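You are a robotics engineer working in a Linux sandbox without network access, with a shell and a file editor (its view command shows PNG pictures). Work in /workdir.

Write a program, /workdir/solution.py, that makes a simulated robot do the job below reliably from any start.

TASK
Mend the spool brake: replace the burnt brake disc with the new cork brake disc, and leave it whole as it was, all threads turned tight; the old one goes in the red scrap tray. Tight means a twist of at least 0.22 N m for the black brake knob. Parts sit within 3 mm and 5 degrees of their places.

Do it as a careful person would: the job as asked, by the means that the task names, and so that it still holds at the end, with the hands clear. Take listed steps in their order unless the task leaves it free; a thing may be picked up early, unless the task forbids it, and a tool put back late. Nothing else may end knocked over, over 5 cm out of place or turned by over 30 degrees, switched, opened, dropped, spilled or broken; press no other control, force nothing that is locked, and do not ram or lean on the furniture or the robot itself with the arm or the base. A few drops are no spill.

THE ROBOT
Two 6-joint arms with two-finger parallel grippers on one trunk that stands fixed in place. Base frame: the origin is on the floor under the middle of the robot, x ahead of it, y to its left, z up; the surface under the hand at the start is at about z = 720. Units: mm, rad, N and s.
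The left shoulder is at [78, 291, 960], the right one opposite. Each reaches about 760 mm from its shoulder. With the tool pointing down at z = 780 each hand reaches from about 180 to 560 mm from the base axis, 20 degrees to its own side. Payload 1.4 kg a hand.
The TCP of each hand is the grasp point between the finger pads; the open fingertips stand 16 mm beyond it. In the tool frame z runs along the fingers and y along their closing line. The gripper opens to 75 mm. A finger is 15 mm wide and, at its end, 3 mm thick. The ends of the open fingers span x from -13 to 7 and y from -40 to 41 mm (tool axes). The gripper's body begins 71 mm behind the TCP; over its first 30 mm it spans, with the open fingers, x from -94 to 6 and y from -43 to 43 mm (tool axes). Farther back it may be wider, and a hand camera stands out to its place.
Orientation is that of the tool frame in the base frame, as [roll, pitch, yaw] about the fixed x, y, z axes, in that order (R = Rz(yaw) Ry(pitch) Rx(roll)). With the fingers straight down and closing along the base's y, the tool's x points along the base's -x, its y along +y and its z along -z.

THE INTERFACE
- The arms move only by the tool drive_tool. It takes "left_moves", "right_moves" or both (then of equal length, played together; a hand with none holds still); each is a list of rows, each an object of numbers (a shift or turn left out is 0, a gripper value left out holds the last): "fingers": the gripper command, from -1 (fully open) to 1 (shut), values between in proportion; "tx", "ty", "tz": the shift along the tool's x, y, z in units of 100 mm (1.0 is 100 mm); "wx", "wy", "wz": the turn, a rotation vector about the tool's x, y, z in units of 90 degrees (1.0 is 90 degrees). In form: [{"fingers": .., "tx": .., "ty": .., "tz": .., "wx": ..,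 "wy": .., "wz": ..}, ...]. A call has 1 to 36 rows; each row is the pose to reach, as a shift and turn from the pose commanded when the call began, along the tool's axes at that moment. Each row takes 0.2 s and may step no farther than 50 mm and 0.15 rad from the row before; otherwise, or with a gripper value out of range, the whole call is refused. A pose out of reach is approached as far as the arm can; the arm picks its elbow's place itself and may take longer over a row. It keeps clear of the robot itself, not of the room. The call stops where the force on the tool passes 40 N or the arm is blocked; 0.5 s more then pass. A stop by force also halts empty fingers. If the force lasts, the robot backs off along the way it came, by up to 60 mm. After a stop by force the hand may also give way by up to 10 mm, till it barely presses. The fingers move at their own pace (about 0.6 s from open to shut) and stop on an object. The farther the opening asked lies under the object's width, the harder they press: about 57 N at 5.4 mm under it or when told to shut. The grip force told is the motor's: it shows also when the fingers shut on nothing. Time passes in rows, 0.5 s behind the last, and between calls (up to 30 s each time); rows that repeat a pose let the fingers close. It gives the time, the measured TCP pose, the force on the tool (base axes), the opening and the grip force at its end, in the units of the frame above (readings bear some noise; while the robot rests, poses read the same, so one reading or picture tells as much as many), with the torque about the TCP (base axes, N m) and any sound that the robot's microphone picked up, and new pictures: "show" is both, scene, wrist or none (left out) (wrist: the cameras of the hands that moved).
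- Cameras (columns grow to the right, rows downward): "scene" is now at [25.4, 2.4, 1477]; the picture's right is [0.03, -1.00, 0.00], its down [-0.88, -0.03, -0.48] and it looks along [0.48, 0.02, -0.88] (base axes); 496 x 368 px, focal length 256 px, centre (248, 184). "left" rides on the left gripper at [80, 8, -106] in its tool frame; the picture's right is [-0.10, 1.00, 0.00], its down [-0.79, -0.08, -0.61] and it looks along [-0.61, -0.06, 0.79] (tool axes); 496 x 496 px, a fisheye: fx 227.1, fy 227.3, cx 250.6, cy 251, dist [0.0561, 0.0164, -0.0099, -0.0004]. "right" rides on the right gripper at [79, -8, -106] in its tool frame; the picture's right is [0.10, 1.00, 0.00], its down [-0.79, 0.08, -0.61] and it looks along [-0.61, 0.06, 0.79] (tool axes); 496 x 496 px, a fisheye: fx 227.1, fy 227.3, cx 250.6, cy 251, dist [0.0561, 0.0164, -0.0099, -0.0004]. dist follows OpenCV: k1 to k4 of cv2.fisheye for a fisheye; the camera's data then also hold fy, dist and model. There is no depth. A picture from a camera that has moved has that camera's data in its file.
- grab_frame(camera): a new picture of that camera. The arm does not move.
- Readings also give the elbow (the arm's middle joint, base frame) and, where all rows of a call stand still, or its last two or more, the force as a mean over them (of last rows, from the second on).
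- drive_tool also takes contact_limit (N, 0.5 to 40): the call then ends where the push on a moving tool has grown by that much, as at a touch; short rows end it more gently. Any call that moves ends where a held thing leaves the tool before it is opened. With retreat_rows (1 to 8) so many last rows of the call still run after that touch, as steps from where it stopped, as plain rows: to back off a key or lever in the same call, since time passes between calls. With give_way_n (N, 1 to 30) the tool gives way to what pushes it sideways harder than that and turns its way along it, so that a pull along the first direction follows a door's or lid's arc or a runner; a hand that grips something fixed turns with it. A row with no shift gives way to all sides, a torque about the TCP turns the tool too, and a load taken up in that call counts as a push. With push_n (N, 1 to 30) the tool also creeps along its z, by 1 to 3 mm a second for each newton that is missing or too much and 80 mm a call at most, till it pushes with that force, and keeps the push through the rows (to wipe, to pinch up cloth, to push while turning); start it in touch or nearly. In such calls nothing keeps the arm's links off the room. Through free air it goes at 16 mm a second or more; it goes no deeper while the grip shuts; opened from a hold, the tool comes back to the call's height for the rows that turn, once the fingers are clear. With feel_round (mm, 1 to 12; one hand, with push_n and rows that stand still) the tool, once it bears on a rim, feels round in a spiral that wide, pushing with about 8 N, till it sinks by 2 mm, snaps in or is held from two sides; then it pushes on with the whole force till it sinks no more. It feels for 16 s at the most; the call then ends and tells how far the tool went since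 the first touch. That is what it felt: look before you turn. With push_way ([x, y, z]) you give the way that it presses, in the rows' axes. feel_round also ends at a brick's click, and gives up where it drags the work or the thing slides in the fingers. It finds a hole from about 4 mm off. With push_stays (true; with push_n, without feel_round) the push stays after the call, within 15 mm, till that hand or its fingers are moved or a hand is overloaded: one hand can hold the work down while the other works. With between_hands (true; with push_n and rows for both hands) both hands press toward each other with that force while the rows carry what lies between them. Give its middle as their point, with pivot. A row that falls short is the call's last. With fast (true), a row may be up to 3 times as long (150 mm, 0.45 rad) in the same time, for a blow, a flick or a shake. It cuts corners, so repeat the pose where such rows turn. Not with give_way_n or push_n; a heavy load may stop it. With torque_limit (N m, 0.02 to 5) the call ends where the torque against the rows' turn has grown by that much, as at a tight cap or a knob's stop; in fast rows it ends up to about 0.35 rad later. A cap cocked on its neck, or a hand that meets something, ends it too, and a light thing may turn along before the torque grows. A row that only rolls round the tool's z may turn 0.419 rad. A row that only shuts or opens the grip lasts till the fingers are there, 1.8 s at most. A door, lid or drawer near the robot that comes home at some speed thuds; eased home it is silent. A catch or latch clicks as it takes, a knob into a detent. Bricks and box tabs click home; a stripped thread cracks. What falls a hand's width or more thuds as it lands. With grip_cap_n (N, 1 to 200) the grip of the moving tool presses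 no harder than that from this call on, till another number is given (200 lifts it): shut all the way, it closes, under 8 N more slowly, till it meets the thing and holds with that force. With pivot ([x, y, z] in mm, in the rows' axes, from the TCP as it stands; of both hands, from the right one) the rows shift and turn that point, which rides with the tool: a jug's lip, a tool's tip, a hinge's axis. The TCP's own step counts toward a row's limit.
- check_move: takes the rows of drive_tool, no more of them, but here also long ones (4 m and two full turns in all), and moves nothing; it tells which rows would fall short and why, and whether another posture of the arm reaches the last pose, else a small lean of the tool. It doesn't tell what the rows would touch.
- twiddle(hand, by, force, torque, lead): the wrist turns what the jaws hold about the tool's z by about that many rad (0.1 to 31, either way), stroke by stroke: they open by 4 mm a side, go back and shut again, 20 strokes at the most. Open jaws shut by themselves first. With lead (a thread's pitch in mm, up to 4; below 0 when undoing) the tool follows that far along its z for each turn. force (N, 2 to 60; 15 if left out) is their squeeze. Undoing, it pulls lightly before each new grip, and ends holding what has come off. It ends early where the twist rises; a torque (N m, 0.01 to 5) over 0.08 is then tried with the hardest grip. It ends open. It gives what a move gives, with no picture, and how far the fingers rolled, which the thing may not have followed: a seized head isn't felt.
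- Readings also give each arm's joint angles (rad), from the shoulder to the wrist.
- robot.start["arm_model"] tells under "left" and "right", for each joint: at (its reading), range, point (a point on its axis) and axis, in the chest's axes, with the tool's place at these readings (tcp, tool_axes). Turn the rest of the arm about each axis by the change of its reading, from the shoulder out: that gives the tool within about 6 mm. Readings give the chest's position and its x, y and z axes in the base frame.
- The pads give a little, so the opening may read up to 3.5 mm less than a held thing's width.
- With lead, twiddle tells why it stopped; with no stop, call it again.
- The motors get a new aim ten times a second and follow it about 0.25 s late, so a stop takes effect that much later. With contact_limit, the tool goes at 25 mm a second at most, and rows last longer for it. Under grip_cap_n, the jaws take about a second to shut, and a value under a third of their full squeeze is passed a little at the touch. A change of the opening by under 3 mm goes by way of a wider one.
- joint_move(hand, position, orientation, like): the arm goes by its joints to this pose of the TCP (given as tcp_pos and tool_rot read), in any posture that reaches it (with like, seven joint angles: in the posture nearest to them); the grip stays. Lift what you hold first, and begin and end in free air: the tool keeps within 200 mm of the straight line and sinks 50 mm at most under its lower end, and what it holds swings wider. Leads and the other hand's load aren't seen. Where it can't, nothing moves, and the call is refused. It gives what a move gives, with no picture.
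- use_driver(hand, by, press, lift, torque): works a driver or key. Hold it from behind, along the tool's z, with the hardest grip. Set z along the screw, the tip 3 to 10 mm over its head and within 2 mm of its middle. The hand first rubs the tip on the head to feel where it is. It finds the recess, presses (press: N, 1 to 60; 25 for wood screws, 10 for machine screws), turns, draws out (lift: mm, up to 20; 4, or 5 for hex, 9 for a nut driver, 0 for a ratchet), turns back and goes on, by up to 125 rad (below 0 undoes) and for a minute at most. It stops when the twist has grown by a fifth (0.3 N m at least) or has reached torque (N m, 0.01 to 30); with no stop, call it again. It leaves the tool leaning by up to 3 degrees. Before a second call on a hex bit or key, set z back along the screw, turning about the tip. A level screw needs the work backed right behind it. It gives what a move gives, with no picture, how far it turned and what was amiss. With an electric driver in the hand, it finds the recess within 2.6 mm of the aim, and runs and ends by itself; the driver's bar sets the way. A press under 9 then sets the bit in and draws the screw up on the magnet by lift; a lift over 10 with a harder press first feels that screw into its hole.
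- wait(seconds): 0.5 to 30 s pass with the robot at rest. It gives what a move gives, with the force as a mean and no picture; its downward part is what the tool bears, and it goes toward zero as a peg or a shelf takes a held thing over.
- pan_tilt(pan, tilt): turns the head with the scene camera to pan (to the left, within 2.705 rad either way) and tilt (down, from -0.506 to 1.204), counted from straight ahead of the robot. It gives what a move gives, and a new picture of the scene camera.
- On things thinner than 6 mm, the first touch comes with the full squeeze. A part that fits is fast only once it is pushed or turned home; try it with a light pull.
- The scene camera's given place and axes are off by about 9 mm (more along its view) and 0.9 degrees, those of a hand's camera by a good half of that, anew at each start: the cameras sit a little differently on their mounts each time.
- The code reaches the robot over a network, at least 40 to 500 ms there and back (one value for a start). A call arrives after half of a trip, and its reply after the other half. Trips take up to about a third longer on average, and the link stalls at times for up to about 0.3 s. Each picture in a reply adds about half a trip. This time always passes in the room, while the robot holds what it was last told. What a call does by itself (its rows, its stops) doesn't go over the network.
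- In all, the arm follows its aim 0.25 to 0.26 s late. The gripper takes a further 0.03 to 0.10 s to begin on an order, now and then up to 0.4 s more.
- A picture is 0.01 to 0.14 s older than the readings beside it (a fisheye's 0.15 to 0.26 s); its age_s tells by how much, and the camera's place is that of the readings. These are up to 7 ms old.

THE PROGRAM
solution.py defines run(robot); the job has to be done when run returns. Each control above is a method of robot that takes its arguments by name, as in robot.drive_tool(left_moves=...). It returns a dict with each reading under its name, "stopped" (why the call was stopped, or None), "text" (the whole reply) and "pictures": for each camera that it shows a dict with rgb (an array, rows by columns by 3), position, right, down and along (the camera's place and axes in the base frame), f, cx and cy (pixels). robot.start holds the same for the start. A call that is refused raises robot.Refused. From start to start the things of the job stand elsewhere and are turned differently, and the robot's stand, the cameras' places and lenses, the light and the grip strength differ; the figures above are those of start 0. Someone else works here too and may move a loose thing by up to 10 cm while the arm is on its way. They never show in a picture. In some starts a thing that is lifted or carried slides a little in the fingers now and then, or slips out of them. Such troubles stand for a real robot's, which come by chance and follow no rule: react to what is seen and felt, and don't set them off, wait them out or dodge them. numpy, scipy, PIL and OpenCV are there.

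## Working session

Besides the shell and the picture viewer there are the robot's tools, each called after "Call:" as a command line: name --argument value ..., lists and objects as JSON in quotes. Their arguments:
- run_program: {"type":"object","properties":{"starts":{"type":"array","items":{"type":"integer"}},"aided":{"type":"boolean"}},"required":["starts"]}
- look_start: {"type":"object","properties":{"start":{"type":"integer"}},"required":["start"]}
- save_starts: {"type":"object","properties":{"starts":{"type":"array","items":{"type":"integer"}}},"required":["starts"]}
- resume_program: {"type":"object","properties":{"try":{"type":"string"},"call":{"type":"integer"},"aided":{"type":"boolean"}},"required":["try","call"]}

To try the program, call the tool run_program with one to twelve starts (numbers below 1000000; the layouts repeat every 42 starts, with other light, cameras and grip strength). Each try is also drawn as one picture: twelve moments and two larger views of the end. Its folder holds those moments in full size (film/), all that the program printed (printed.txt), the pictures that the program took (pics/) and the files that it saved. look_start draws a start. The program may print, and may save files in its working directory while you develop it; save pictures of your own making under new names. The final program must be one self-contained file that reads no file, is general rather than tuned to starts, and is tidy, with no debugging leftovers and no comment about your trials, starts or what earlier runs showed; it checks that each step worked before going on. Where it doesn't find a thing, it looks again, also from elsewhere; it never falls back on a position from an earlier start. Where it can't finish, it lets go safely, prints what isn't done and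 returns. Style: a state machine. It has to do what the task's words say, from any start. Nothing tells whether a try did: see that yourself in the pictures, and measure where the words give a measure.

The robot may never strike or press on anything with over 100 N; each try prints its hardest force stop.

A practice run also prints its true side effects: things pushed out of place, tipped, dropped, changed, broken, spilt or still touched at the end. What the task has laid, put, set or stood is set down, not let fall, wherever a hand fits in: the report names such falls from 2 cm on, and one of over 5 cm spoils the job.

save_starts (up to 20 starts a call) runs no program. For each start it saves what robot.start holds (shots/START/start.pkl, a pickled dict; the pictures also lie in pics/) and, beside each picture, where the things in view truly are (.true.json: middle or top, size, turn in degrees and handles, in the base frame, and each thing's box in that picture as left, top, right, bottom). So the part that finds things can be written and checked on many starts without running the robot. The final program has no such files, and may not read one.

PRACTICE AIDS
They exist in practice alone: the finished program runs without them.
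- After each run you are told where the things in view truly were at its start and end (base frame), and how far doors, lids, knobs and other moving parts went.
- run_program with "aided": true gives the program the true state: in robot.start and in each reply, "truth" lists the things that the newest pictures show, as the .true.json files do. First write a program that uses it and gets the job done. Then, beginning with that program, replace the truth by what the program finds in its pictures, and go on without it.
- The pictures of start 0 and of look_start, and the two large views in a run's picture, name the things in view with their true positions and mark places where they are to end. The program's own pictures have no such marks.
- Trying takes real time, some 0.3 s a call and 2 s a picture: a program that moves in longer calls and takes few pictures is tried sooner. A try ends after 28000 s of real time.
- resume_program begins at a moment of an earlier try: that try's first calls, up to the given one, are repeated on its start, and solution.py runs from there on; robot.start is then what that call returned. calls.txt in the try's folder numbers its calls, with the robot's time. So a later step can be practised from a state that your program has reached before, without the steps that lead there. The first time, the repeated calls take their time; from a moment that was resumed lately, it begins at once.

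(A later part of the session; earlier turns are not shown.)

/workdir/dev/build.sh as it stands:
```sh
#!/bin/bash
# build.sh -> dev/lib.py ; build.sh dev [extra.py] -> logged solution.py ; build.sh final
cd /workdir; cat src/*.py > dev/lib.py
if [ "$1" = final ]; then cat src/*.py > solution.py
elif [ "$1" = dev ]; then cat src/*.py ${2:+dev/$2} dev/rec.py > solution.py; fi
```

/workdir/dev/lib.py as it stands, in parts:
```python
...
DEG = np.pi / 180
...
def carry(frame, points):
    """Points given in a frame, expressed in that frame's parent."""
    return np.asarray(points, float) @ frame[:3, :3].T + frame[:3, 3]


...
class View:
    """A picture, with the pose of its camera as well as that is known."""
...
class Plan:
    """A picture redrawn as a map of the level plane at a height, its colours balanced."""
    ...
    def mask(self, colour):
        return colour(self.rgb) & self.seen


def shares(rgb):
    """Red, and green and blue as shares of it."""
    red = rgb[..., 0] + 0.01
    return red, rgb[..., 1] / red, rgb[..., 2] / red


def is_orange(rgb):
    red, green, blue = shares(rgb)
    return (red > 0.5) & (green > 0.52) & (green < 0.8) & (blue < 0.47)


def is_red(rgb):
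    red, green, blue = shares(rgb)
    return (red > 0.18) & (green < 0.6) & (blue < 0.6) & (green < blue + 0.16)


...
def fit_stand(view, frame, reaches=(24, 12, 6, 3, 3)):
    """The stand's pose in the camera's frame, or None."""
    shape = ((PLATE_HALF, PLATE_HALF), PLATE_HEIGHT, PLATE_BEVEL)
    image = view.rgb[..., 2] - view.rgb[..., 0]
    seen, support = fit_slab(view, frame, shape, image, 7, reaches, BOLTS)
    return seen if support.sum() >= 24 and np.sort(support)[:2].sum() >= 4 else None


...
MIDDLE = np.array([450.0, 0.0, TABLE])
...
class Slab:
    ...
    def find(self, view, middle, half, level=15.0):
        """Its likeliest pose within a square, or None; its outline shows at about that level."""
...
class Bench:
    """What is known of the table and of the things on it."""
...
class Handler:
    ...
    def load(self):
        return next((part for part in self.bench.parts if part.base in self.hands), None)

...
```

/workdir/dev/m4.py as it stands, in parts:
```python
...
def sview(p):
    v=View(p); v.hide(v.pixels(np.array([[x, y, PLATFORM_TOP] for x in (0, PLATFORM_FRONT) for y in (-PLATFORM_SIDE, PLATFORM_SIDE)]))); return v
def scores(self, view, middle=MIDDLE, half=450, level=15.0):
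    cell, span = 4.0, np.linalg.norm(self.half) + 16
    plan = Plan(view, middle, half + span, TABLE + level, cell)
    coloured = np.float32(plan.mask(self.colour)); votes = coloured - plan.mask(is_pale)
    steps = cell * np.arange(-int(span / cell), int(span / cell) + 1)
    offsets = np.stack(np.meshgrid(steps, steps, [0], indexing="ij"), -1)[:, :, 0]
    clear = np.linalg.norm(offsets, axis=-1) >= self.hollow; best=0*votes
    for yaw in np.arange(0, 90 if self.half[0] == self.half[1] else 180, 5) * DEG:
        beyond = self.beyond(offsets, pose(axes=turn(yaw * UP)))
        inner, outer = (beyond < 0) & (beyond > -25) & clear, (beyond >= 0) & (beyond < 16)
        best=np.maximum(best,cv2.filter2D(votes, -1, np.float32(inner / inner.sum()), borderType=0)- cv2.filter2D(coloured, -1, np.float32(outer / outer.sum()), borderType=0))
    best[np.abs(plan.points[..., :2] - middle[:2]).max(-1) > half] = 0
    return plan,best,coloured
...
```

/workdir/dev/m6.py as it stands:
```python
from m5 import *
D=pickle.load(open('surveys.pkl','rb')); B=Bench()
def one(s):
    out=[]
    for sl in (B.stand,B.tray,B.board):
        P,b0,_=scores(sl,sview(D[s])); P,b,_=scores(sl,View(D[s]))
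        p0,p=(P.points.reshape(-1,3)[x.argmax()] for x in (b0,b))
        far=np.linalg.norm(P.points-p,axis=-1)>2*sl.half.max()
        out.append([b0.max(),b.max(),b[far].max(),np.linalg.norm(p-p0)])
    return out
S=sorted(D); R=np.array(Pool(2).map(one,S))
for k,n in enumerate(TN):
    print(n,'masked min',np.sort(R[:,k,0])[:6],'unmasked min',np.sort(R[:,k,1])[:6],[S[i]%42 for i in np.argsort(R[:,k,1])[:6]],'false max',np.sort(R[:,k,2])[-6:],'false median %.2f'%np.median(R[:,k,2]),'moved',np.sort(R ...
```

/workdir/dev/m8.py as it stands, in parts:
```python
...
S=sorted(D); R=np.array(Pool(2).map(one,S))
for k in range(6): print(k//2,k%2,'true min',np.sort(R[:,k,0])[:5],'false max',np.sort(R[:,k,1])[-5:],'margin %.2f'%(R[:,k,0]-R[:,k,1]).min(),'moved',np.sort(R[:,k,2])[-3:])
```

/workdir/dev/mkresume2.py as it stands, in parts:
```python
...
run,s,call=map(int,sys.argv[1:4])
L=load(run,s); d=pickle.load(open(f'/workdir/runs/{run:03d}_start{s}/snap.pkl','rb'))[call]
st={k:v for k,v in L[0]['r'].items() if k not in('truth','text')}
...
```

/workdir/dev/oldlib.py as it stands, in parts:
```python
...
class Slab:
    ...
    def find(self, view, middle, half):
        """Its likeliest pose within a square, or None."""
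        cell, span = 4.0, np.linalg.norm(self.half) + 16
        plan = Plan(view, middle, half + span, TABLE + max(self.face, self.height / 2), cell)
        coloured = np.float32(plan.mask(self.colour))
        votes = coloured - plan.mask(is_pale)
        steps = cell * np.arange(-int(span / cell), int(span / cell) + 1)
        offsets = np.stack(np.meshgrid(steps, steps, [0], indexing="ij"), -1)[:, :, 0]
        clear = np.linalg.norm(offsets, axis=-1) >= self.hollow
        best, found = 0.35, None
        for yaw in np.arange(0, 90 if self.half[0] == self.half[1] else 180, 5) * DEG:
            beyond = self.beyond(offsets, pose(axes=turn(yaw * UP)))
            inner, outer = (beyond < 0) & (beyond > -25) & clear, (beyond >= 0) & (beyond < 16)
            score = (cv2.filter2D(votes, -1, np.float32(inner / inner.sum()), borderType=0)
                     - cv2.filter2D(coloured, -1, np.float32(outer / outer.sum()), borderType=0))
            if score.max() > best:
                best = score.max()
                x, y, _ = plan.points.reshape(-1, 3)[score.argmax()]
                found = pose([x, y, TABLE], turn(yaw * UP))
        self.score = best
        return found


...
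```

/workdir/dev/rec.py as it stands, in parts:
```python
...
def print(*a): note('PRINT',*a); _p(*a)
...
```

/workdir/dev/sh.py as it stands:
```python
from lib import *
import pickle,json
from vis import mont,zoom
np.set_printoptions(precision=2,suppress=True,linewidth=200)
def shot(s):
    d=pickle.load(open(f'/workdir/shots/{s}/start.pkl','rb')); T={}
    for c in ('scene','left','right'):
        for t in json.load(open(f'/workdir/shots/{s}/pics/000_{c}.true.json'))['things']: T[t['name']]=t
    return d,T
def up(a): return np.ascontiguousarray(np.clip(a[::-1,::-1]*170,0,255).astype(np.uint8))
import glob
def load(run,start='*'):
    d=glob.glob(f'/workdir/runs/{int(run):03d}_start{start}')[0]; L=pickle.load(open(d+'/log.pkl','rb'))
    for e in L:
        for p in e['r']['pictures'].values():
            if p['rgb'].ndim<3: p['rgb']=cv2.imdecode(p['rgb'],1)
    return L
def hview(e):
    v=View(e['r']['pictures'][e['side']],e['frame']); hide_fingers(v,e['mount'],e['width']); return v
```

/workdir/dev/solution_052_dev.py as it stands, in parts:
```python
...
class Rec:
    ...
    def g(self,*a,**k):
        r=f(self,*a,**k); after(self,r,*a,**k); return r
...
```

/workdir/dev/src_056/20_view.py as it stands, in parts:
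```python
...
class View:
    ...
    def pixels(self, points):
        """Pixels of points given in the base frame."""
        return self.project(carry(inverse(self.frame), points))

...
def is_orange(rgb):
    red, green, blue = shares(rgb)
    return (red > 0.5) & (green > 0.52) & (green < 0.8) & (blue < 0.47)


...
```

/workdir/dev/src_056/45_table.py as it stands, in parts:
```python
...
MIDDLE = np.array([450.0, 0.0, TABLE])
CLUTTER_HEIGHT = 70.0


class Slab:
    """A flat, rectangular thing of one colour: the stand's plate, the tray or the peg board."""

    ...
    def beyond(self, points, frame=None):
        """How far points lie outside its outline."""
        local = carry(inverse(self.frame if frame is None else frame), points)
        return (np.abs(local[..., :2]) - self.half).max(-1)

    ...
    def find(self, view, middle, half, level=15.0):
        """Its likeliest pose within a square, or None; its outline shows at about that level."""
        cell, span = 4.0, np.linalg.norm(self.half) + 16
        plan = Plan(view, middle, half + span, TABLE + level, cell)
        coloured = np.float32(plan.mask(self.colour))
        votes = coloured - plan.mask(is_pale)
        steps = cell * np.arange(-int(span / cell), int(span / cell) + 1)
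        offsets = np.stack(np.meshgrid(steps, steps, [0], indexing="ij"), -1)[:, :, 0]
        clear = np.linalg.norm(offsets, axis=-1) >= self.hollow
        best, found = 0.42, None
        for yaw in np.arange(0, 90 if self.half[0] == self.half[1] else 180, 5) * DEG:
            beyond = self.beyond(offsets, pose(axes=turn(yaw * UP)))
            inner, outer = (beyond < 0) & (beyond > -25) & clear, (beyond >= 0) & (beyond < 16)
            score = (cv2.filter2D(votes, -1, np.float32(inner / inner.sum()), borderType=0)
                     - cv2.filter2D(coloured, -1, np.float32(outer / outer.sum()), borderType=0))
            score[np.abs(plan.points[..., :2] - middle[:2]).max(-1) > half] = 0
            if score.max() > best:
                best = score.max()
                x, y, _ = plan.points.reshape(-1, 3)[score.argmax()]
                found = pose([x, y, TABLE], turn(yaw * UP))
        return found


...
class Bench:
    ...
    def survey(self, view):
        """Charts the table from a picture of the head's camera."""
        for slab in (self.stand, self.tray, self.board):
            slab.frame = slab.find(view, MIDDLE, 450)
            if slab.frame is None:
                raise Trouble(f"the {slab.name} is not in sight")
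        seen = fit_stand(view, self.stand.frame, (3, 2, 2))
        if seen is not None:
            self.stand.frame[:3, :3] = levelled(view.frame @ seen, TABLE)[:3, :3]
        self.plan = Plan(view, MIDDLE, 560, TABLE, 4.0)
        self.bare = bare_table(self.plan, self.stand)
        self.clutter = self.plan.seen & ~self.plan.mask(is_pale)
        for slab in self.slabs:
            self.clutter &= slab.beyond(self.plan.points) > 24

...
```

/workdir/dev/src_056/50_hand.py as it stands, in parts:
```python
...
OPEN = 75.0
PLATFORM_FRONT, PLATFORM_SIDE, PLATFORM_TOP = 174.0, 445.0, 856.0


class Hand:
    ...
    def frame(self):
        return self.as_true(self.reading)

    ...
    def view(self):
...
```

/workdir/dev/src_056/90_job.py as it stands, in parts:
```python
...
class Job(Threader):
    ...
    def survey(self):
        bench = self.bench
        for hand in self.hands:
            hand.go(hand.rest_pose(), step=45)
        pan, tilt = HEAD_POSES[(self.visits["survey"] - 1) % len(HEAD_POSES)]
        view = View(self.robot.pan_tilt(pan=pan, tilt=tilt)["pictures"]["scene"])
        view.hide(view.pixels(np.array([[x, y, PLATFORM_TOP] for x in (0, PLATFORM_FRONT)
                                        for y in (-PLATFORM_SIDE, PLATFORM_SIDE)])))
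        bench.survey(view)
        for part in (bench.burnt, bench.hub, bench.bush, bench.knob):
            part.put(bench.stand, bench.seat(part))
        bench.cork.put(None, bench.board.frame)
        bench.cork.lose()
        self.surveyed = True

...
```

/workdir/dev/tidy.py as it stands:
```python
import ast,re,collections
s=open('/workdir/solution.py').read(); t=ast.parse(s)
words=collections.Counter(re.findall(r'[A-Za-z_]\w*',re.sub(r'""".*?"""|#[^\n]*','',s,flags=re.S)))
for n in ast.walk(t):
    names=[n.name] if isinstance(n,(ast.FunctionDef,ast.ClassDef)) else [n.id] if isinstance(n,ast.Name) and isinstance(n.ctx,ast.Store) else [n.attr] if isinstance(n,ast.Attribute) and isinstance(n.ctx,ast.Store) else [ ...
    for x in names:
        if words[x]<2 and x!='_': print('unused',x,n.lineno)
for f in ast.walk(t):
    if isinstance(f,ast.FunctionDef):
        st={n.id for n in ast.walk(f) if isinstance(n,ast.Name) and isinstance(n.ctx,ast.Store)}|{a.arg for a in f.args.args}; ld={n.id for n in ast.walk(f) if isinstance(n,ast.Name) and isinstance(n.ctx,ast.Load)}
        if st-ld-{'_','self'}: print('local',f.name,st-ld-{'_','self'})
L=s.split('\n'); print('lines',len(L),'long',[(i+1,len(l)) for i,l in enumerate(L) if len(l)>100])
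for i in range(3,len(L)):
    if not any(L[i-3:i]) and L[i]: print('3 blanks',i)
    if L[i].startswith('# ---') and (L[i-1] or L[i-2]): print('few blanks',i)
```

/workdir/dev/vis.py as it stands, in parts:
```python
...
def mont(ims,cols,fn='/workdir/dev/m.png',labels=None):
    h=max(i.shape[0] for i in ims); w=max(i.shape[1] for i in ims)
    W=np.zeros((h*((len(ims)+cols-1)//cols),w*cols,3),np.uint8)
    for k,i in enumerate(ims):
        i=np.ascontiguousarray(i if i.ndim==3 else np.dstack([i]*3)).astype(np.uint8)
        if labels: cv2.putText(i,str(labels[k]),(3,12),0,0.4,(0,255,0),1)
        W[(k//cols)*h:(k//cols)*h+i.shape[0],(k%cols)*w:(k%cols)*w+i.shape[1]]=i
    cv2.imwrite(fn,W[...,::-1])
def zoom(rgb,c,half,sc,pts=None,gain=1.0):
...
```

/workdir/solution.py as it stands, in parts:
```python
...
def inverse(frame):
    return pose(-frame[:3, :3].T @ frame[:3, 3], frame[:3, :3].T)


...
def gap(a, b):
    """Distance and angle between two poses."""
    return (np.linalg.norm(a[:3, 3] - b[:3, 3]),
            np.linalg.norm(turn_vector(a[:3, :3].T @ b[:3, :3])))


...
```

```bash
cd /workdir/dev; cat > m9.py <<'EOF'
from m4 import *
D=pickle.load(open('surveys.pkl','rb')); B=Bench(); S0,R0=pickle.load(open('m7.pkl','rb')); O=[]; ims={}
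for i,s in enumerate(S0):
    v=View(D[s]); P=Plan(v,R0[i,0,2:5],110,735,2.0); d=np.linalg.norm(P.points-R0[i,0,2:5],axis=-1); r,g,b=shares(P.rgb)
    m=(d>52)&(d<68)&(b<0.7)&(r>0.5); O.append([s,np.median(r[m]),np.median(g[m]),np.median(b[m]),is_orange(P.rgb)[m].mean(),R0[i,0,0],D[s]['f']])
    ims[s]=np.hstack([up(P.rgb),up(P.rgb*P.mask(is_orange)[...,None])])
O=np.array(O); print(np.percentile(O[:,1:],[0,5,50,95,100],axis=0)); o=np.argsort(O[:,4])[:8]; print(O[o])
mont([cv2.resize(ims[int(s)],None,fx=1.5,fy=1.5) for s in O[o,0]],4,labels=O[o,0])
EOF
python3 m9.py; grep -n "is_orange" ../src/*.py
```

```text
[[  1.     0.64   0.2    0.89   0.51 185.  ]
 [  1.04   0.65   0.22   0.93   0.6  186.84]
 [  1.11   0.66   0.25   0.97   0.71 217.05]
 [  1.17   0.69   0.3    0.98   0.79 250.28]
 [  1.2    0.71   0.34   1.     0.82 257.4 ]]
[[2151.      1.01    0.69    0.34    0.89    0.54  207.5 ]
 [2025.      1.      0.69    0.34    0.91    0.51  185.8 ]
 [ 135.      1.11    0.68    0.32    0.91    0.59  220.7 ]
 [  51.      1.01    0.67    0.33    0.92    0.57  202.7 ]
 [  91.      1.12    0.7     0.3     0.93    0.64  203.2 ]
 [  93.      1.05    0.67    0.31    0.93    0.66  227.  ]
 [ 115.      1.07    0.66    0.26    0.93    0.68  188.6 ]
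 [ 143.      1.14    0.71    0.3     0.94    0.61  196.3 ]]
../src/20_view.py:112:def is_orange(rgb):
../src/45_table.py:73:        self.stand = Slab("stand", (PLATE_HALF, PLATE_HALF), PLATE_HEIGHT, 15, is_orange, 50)Traceback (most recent call last):
  File "/workdir/dev/m9.py", line 8, in <module>
    mont([cv2.resize(ims[int(s)],None,fx=1.5,fy=1.5) for s in O[o,0]],4,labels=O[o,0])
    ~~~~^^^^^^^^^^^^^^^^^^^^^^^^^^^^^^^^^^^^^^^^^^^^^^^^^^^^^^^^^^^^^^^^^^^^^^^^^^^^^^
  File "/workdir/dev/vis.py", line 30, in mont
    if labels: cv2.putText(i,str(labels[k]),(3,12),0,0.4,(0,255,0),1)
       ^^^^^^
ValueError: The truth value of an array with more than one element is ambiguous. Use a.any() or a.all()
```

View /workdir/dev/m.png

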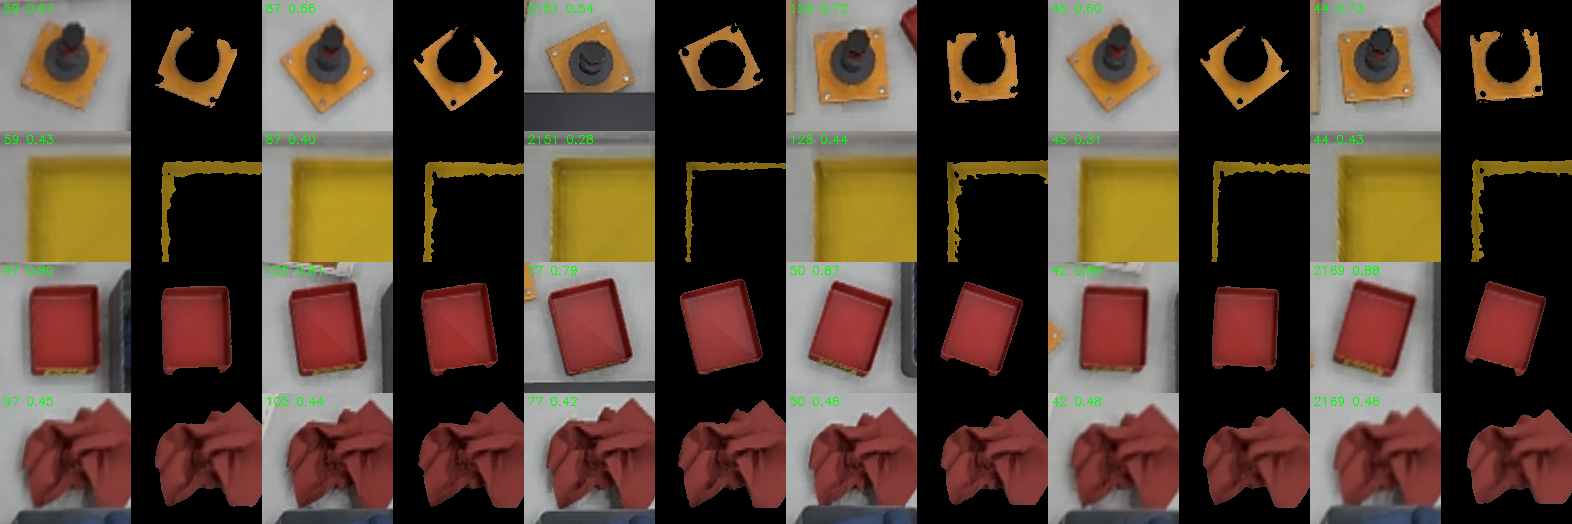

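```bash
cd /workdir/dev; cat > n1.py <<'EOF'
from m4 import *
from multiprocessing import Pool
D=pickle.load(open('surveys.pkl','rb')); B=Bench(); S0,R0=pickle.load(open('m7.pkl','rb'))
def mk(a,k,bl):
    def f(rgb):
        r,g,b=shares(rgb); return (r>0.5)&(g>0.52)&(g<a+k*b)&(b<bl)
    return f
V=[(0.68,0.3,0.47),(0.68,0.3,0.5),(0.68,0.3,0.53),(0.7,0.2,0.53)]
def one(s):
    out=[]; v=View(D[s]); sl=B.stand
    for x in V:
        sl.colour=mk(*x); P,b,_=scores(sl,v); p=P.points.reshape(-1,3)[b.argmax()]
        out.append([b.max(),b[np.linalg.norm(P.points-p,axis=-1)>2*sl.half.max()].max(),np.linalg.norm(p-R0[S0.index(s),0,2:5])])
    return out
S=sorted(D); R=np.array(Pool(2).map(one,S))
for k in range(len(V)): print(V[k],'true min',np.sort(R[:,k,0])[:5],'false max',np.sort(R[:,k,1])[-5:],'margin %.2f'%(R[:,k,0]-R[:,k,1]).min(),'moved',np.sort(R[:,k,2])[-3:])
EOF
time python3 n1.py
```

```text
(0.68, 0.3, 0.47) true min [0.51 0.54 0.57 0.59 0.6 ] false max [0.28 0.29 0.29 0.31 0.32] margin 0.39 moved [0. 0. 0.]
(0.68, 0.3, 0.5) true min [0.55 0.57 0.62 0.62 0.63] false max [0.29 0.3  0.3  0.31 0.32] margin 0.41 moved [4. 4. 4.]
(0.68, 0.3, 0.53) true min [0.59 0.59 0.65 0.67 0.67] false max [0.31 0.31 0.32 0.32 0.33] margin 0.44 moved [4. 4. 4.]
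(0.7, 0.2, 0.53) true min [0.59 0.59 0.65 0.67 0.67] false max [0.31 0.31 0.32 0.32 0.33] margin 0.44 moved [4. 4. 4.]
real	1m0.362s
user	1m55.316s
sys	0m0.546s
```

```bash
cd /workdir; python3 - <<'EOF'
def sub(p,old,new):
    s=open(p).read(); assert s.count(old)==1,(p,old); open(p,'w').write(s.replace(old,new))
sub('src/20_view.py','(green < 0.8) & (blue < 0.47)','(green < 0.68 + 0.3 * blue) & (blue < 0.52)')
sub('src/50_hand.py','PLATFORM_FRONT, PLATFORM_SIDE, PLATFORM_TOP = 174.0, 445.0, 856.0\n','')
sub('src/45_table.py','CLUTTER_HEIGHT = 70.0\n','''CLUTTER_HEIGHT = 70.0

# The robot's own platform, with a margin; it juts out over the table.
PLATFORM_FRONT, PLATFORM_SIDE, PLATFORM_TOP = 174.0, 445.0, 856.0
''')
sub('src/45_table.py','best, found = 0.42, None','best, found = 0.35, None')
hide='''        view.hide(view.pixels(np.array([[x, y, PLATFORM_TOP] for x in (0, PLATFORM_FRONT)
                                        for y in (-PLATFORM_SIDE, PLATFORM_SIDE)])))
'''
sub('src/90_job.py','''        view = View(self.robot.pan_tilt(pan=pan, tilt=tilt)["pictures"]["scene"])
'''+hide+'''        bench.survey(view)
''','''        bench.survey(View(self.robot.pan_tilt(pan=pan, tilt=tilt)["pictures"]["scene"]))
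''')
sub('src/45_table.py','        seen = fit_stand(view, self.stand.frame, (3, 2, 2))\n',hide+'        seen = fit_stand(view, self.stand.frame, (3, 2, 2))\n')
EOF
dev/build.sh; cd dev; cat > n2.py <<'EOF'
from m4 import *
from multiprocessing import Pool
D=pickle.load(open('surveys.pkl','rb')); TN=('orange spindle stand','red scrap tray','peg board')
SH={int(d.split('/')[-1])%42:int(d.split('/')[-1]) for d in glob.glob('../shots/*')}
def one(s):
    B=Bench(); B.survey(View(D[s])); T=shot(SH[s%42])[1]; out=[]
    for sl,n,per in zip(B.slabs,TN,(90,180,180)):
        if n not in T: out.append([np.nan]*3); continue
        yaw=np.arctan2(sl.frame[1,0],sl.frame[0,0])/DEG
        out.append([*(sl.frame[:2,3]-T[n]['centre'][:2]),(yaw-T[n]['yaw']+per/2)%per-per/2])
    return out
S=sorted(D); R=np.array(Pool(2).map(one,S))
for k in range(3):
    e=np.hypot(*(R[:,k,:2]-(R[:,0,:2] if k else 0)).T); a=np.abs(R[:,k,2])
    print(TN[k],'n',np.isfinite(e).sum(),'pos',np.nanpercentile(e,[50,95,100]),'yaw',np.nanpercentile(a,[50,95,100]),S[np.nanargmax(e)],S[np.nanargmax(a)])
EOF
time python3 n2.py
```

```text
orange spindle stand n 108 pos [14.2  26.18 30.25] yaw [0.48 1.24 1.75] 102 93
red scrap tray n 108 pos [10.46 18.67 39.49] yaw [ 2.    3.65 85.  ] 101 101
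peg board n 108 pos [ 4.52  8.58 11.48] yaw [1. 3. 4.] 101 140
real	1m27.104s
user	2m43.997s
sys	0m1.311s
```

```bash
cd /workdir/dev; cat > n3.py <<'EOF'
from m4 import *
D=pickle.load(open('surveys.pkl','rb')); ims=[]
for s in [s for s in sorted(D) if s%42==17]:
    B=Bench(); v=View(D[s]); f0=B.tray.find(sview(D[s]),MIDDLE,450); B.survey(v)
    box=np.array([[x,y,28] for x in np.linspace(-65,65,9) for y in np.linspace(-80,80,9) if abs(x)==65 or abs(y)==80])
    ims.append(zoom(np.uint8(v.rgb),v.pixels(B.tray.frame[:3,3]),80,4,[(v.pixels(carry(B.tray.frame,box)),(0,255,0)),(v.pixels(carry(f0,box)),(0,255,255))])); print(s)
mont(ims,2)
EOF
python3 n3.py; ls -d ../runs/*start101; grep -h "tray\|TROUBLE" ../runs/*start101/out.txt | head
```

```text
59
101
143
../runs/019_start101
 99  349   tray True [ 420.7 -360.4]
100  352   tray True [ 423.6 -359.6]
142  468 TROUBLE the hub does not slide down the spindle
```

View /workdir/dev/m.png

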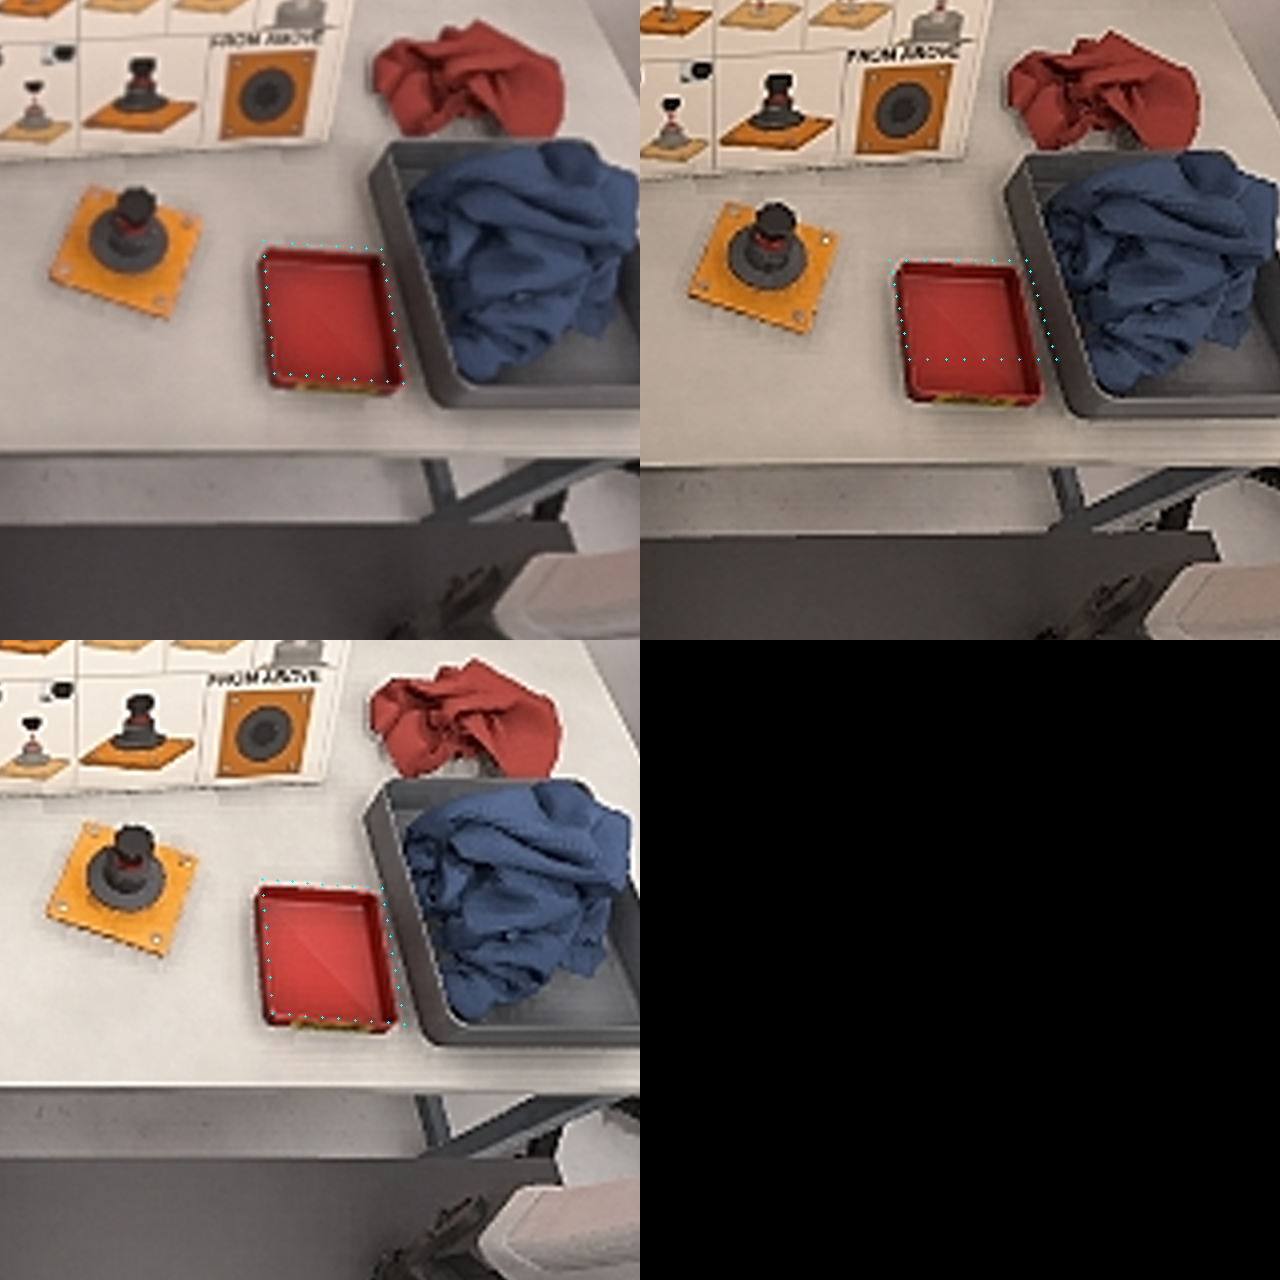

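```bash
cd /workdir/dev; cat > n4.py <<'EOF'
from m4 import *
D=pickle.load(open('surveys.pkl','rb')); ims=[]; S0,R0=pickle.load(open('m7.pkl','rb'))
for s in (59,101):
    v=View(D[s]); P=Plan(v,R0[S0.index(s),1,2:5],150,735,1.0); ims+=[up(P.rgb),up(P.rgb*P.mask(is_red)[...,None]),up(P.rgb*P.mask(is_pale)[...,None])]; print(v.white)
mont(ims,3)
O=[]
for i,s in enumerate(S0):
    P=Plan(View(D[s]),R0[i,1,2:5],40,735,2.0); r,g,b=shares(P.rgb); O.append([s,*[np.percentile(x,90) for x in (g,b,g-b)],is_red(P.rgb).mean()])
O=np.array(O); print(np.percentile(O[:,1:],[0,5,50,95,100],axis=0)); print(O[np.argsort(O[:,4])[:5]])
EOF
python3 n4.py
```

```text
[201. 185. 176.]
[185. 167. 154.]
[[0.33 0.3  0.01 1.  ]
 [0.34 0.32 0.01 1.  ]
 [0.37 0.35 0.02 1.  ]
 [0.43 0.42 0.03 1.  ]
 [0.44 0.44 0.04 1.  ]]
[[12.    0.35  0.33  0.03  1.  ]
 [42.    0.36  0.34  0.03  1.  ]
 [44.    0.35  0.33  0.03  1.  ]
 [45.    0.36  0.34  0.02  1.  ]
 [50.    0.39  0.38  0.02  1.  ]]
```

View /workdir/dev/m.png

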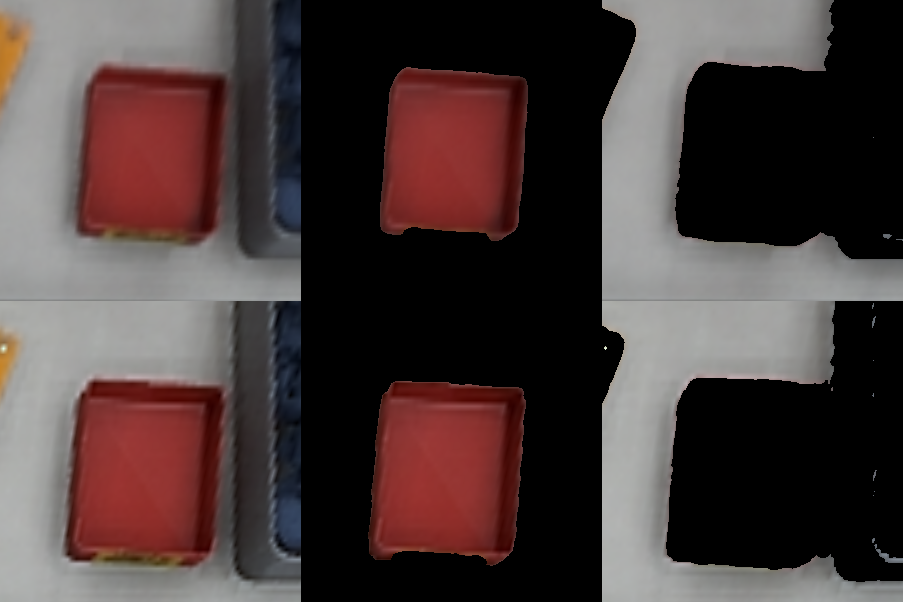

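```bash
cd /workdir; python3 - <<'EOF'
def sub(p,old,new):
    s=open(p).read(); assert s.count(old)==1,(p,old); open(p,'w').write(s.replace(old,new))
old='inner, outer = (beyond < 0) & (beyond > -25) & clear, (beyond >= 0) & (beyond < 16)'
new='inner, outer = (beyond < 0) & (beyond > -25) & clear, beyond.clip(0) * (beyond < 16)'
sub('src/45_table.py',old,new); sub('dev/m4.py',old,new)
EOF
dev/build.sh; cd dev; python3 n2.py; sed -i 's/P,b0,_=scores(sl,sview(D\[s\])); P,b,_=scores(sl,View(D\[s\]))/P,b,_=scores(sl,View(D[s])); b0=b/' m6.py; python3 m6.py | sed 's/masked min \[[^]]*\] un//'
```

```text
orange spindle stand n 108 pos [13.77 25.93 34.28] yaw [0.48 1.26 1.75] 101 93
red scrap tray n 108 pos [ 9.56 15.56 19.51] yaw [2. 3. 3.] 97 51
peg board n 108 pos [ 4.52  8.58 10.79] yaw [1. 3. 4.] 140 140
orange spindle stand masked min [0.58 0.59 0.64 0.66 0.66 0.67] [9, 9, 9, 3, 8, 9] false max [0.32 0.32 0.33 0.33 0.34 0.34] false median 0.22 moved [0. 0. 0. 0.]
red scrap tray masked min [0.76 0.77 0.77 0.79 0.8  0.8 ] [9, 9, 9, 14, 17, 14] false max [0.53 0.53 0.53 0.53 0.53 0.54] false median 0.00 moved [0. 0. 0. 0.]
peg board masked min [0.55 0.59 0.61 0.63 0.64 0.64] [33, 15, 12, 14, 9, 14] false max [0.17 0.17 0.18 0.19 0.2  0.21] false median 0.11 moved [0. 0. 0. 0.]
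```

```bash
cd /workdir/dev; cat > n5.py <<'EOF'
from sh import *
import solution_056 as old, lib as new, os
from multiprocessing import Pool
def one(d):
    run,st=os.path.basename(d).split('_start'); L=load(run,st); S=pickle.load(open(d+'/snap.pkl','rb')); tray=S[max(S)]['slabs'][1]; out=[]; n=0
    for c,e in enumerate(L):
        if 'frame' not in e: continue
        tcp=(e['frame']@inverse(e['mount']))[:3,3]
        for name,f,per,args in (('stand',e['stand'],90,(140,)),('tray',tray,180,(130,26))):
            if np.linalg.norm(tcp[:2]-f[:2,3])>60: continue
            n+=1
            if name=='stand' and n%4: continue
            v=hview(e); r=[]
            for m in (old,new):
                g=getattr(m.Bench(),name).find(v,f[:3,3]+[50,-40,0],*args)
                r+=[999,99] if g is None else [np.linalg.norm(g[:2,3]-f[:2,3]),abs((gap(g,f)[1]/DEG+per/2)%per-per/2)]
            out.append((name,r))
    return out
R=sum(Pool(2).map(one,sorted(glob.glob('../runs/054_*'))+sorted(glob.glob('../runs/027_*'))),[])
for n in ('stand','tray'):
    A=np.array([r for k,r in R if k==n]); print(n,len(A),'ok old',((A[:,0]<15)&(A[:,1]<10)).sum(),'new',((A[:,2]<15)&(A[:,3]<10)).sum(),'median',np.median(A,0),'p95',np.percentile(A,95,axis=0))
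EOF
time python3 n5.py; cd ..; dev/build.sh final; python3 dev/tidy.py; cp solution.py dev/solution_057.py; rm -rf dev/src_057; cp -r src dev/src_057
```

```text
stand 317 ok old 315 new 316 median [3.7  1.46 3.7  1.55] p95 [7.44 2.39 7.1  3.54]
tray 60 ok old 55 new 56 median [7.03 1.78 4.24 1.6 ] p95 [15.8   8.29 14.98 87.05]
lines 1854 long []
real	0m44.183s
user	1m18.652s
sys	0m1.741s
```

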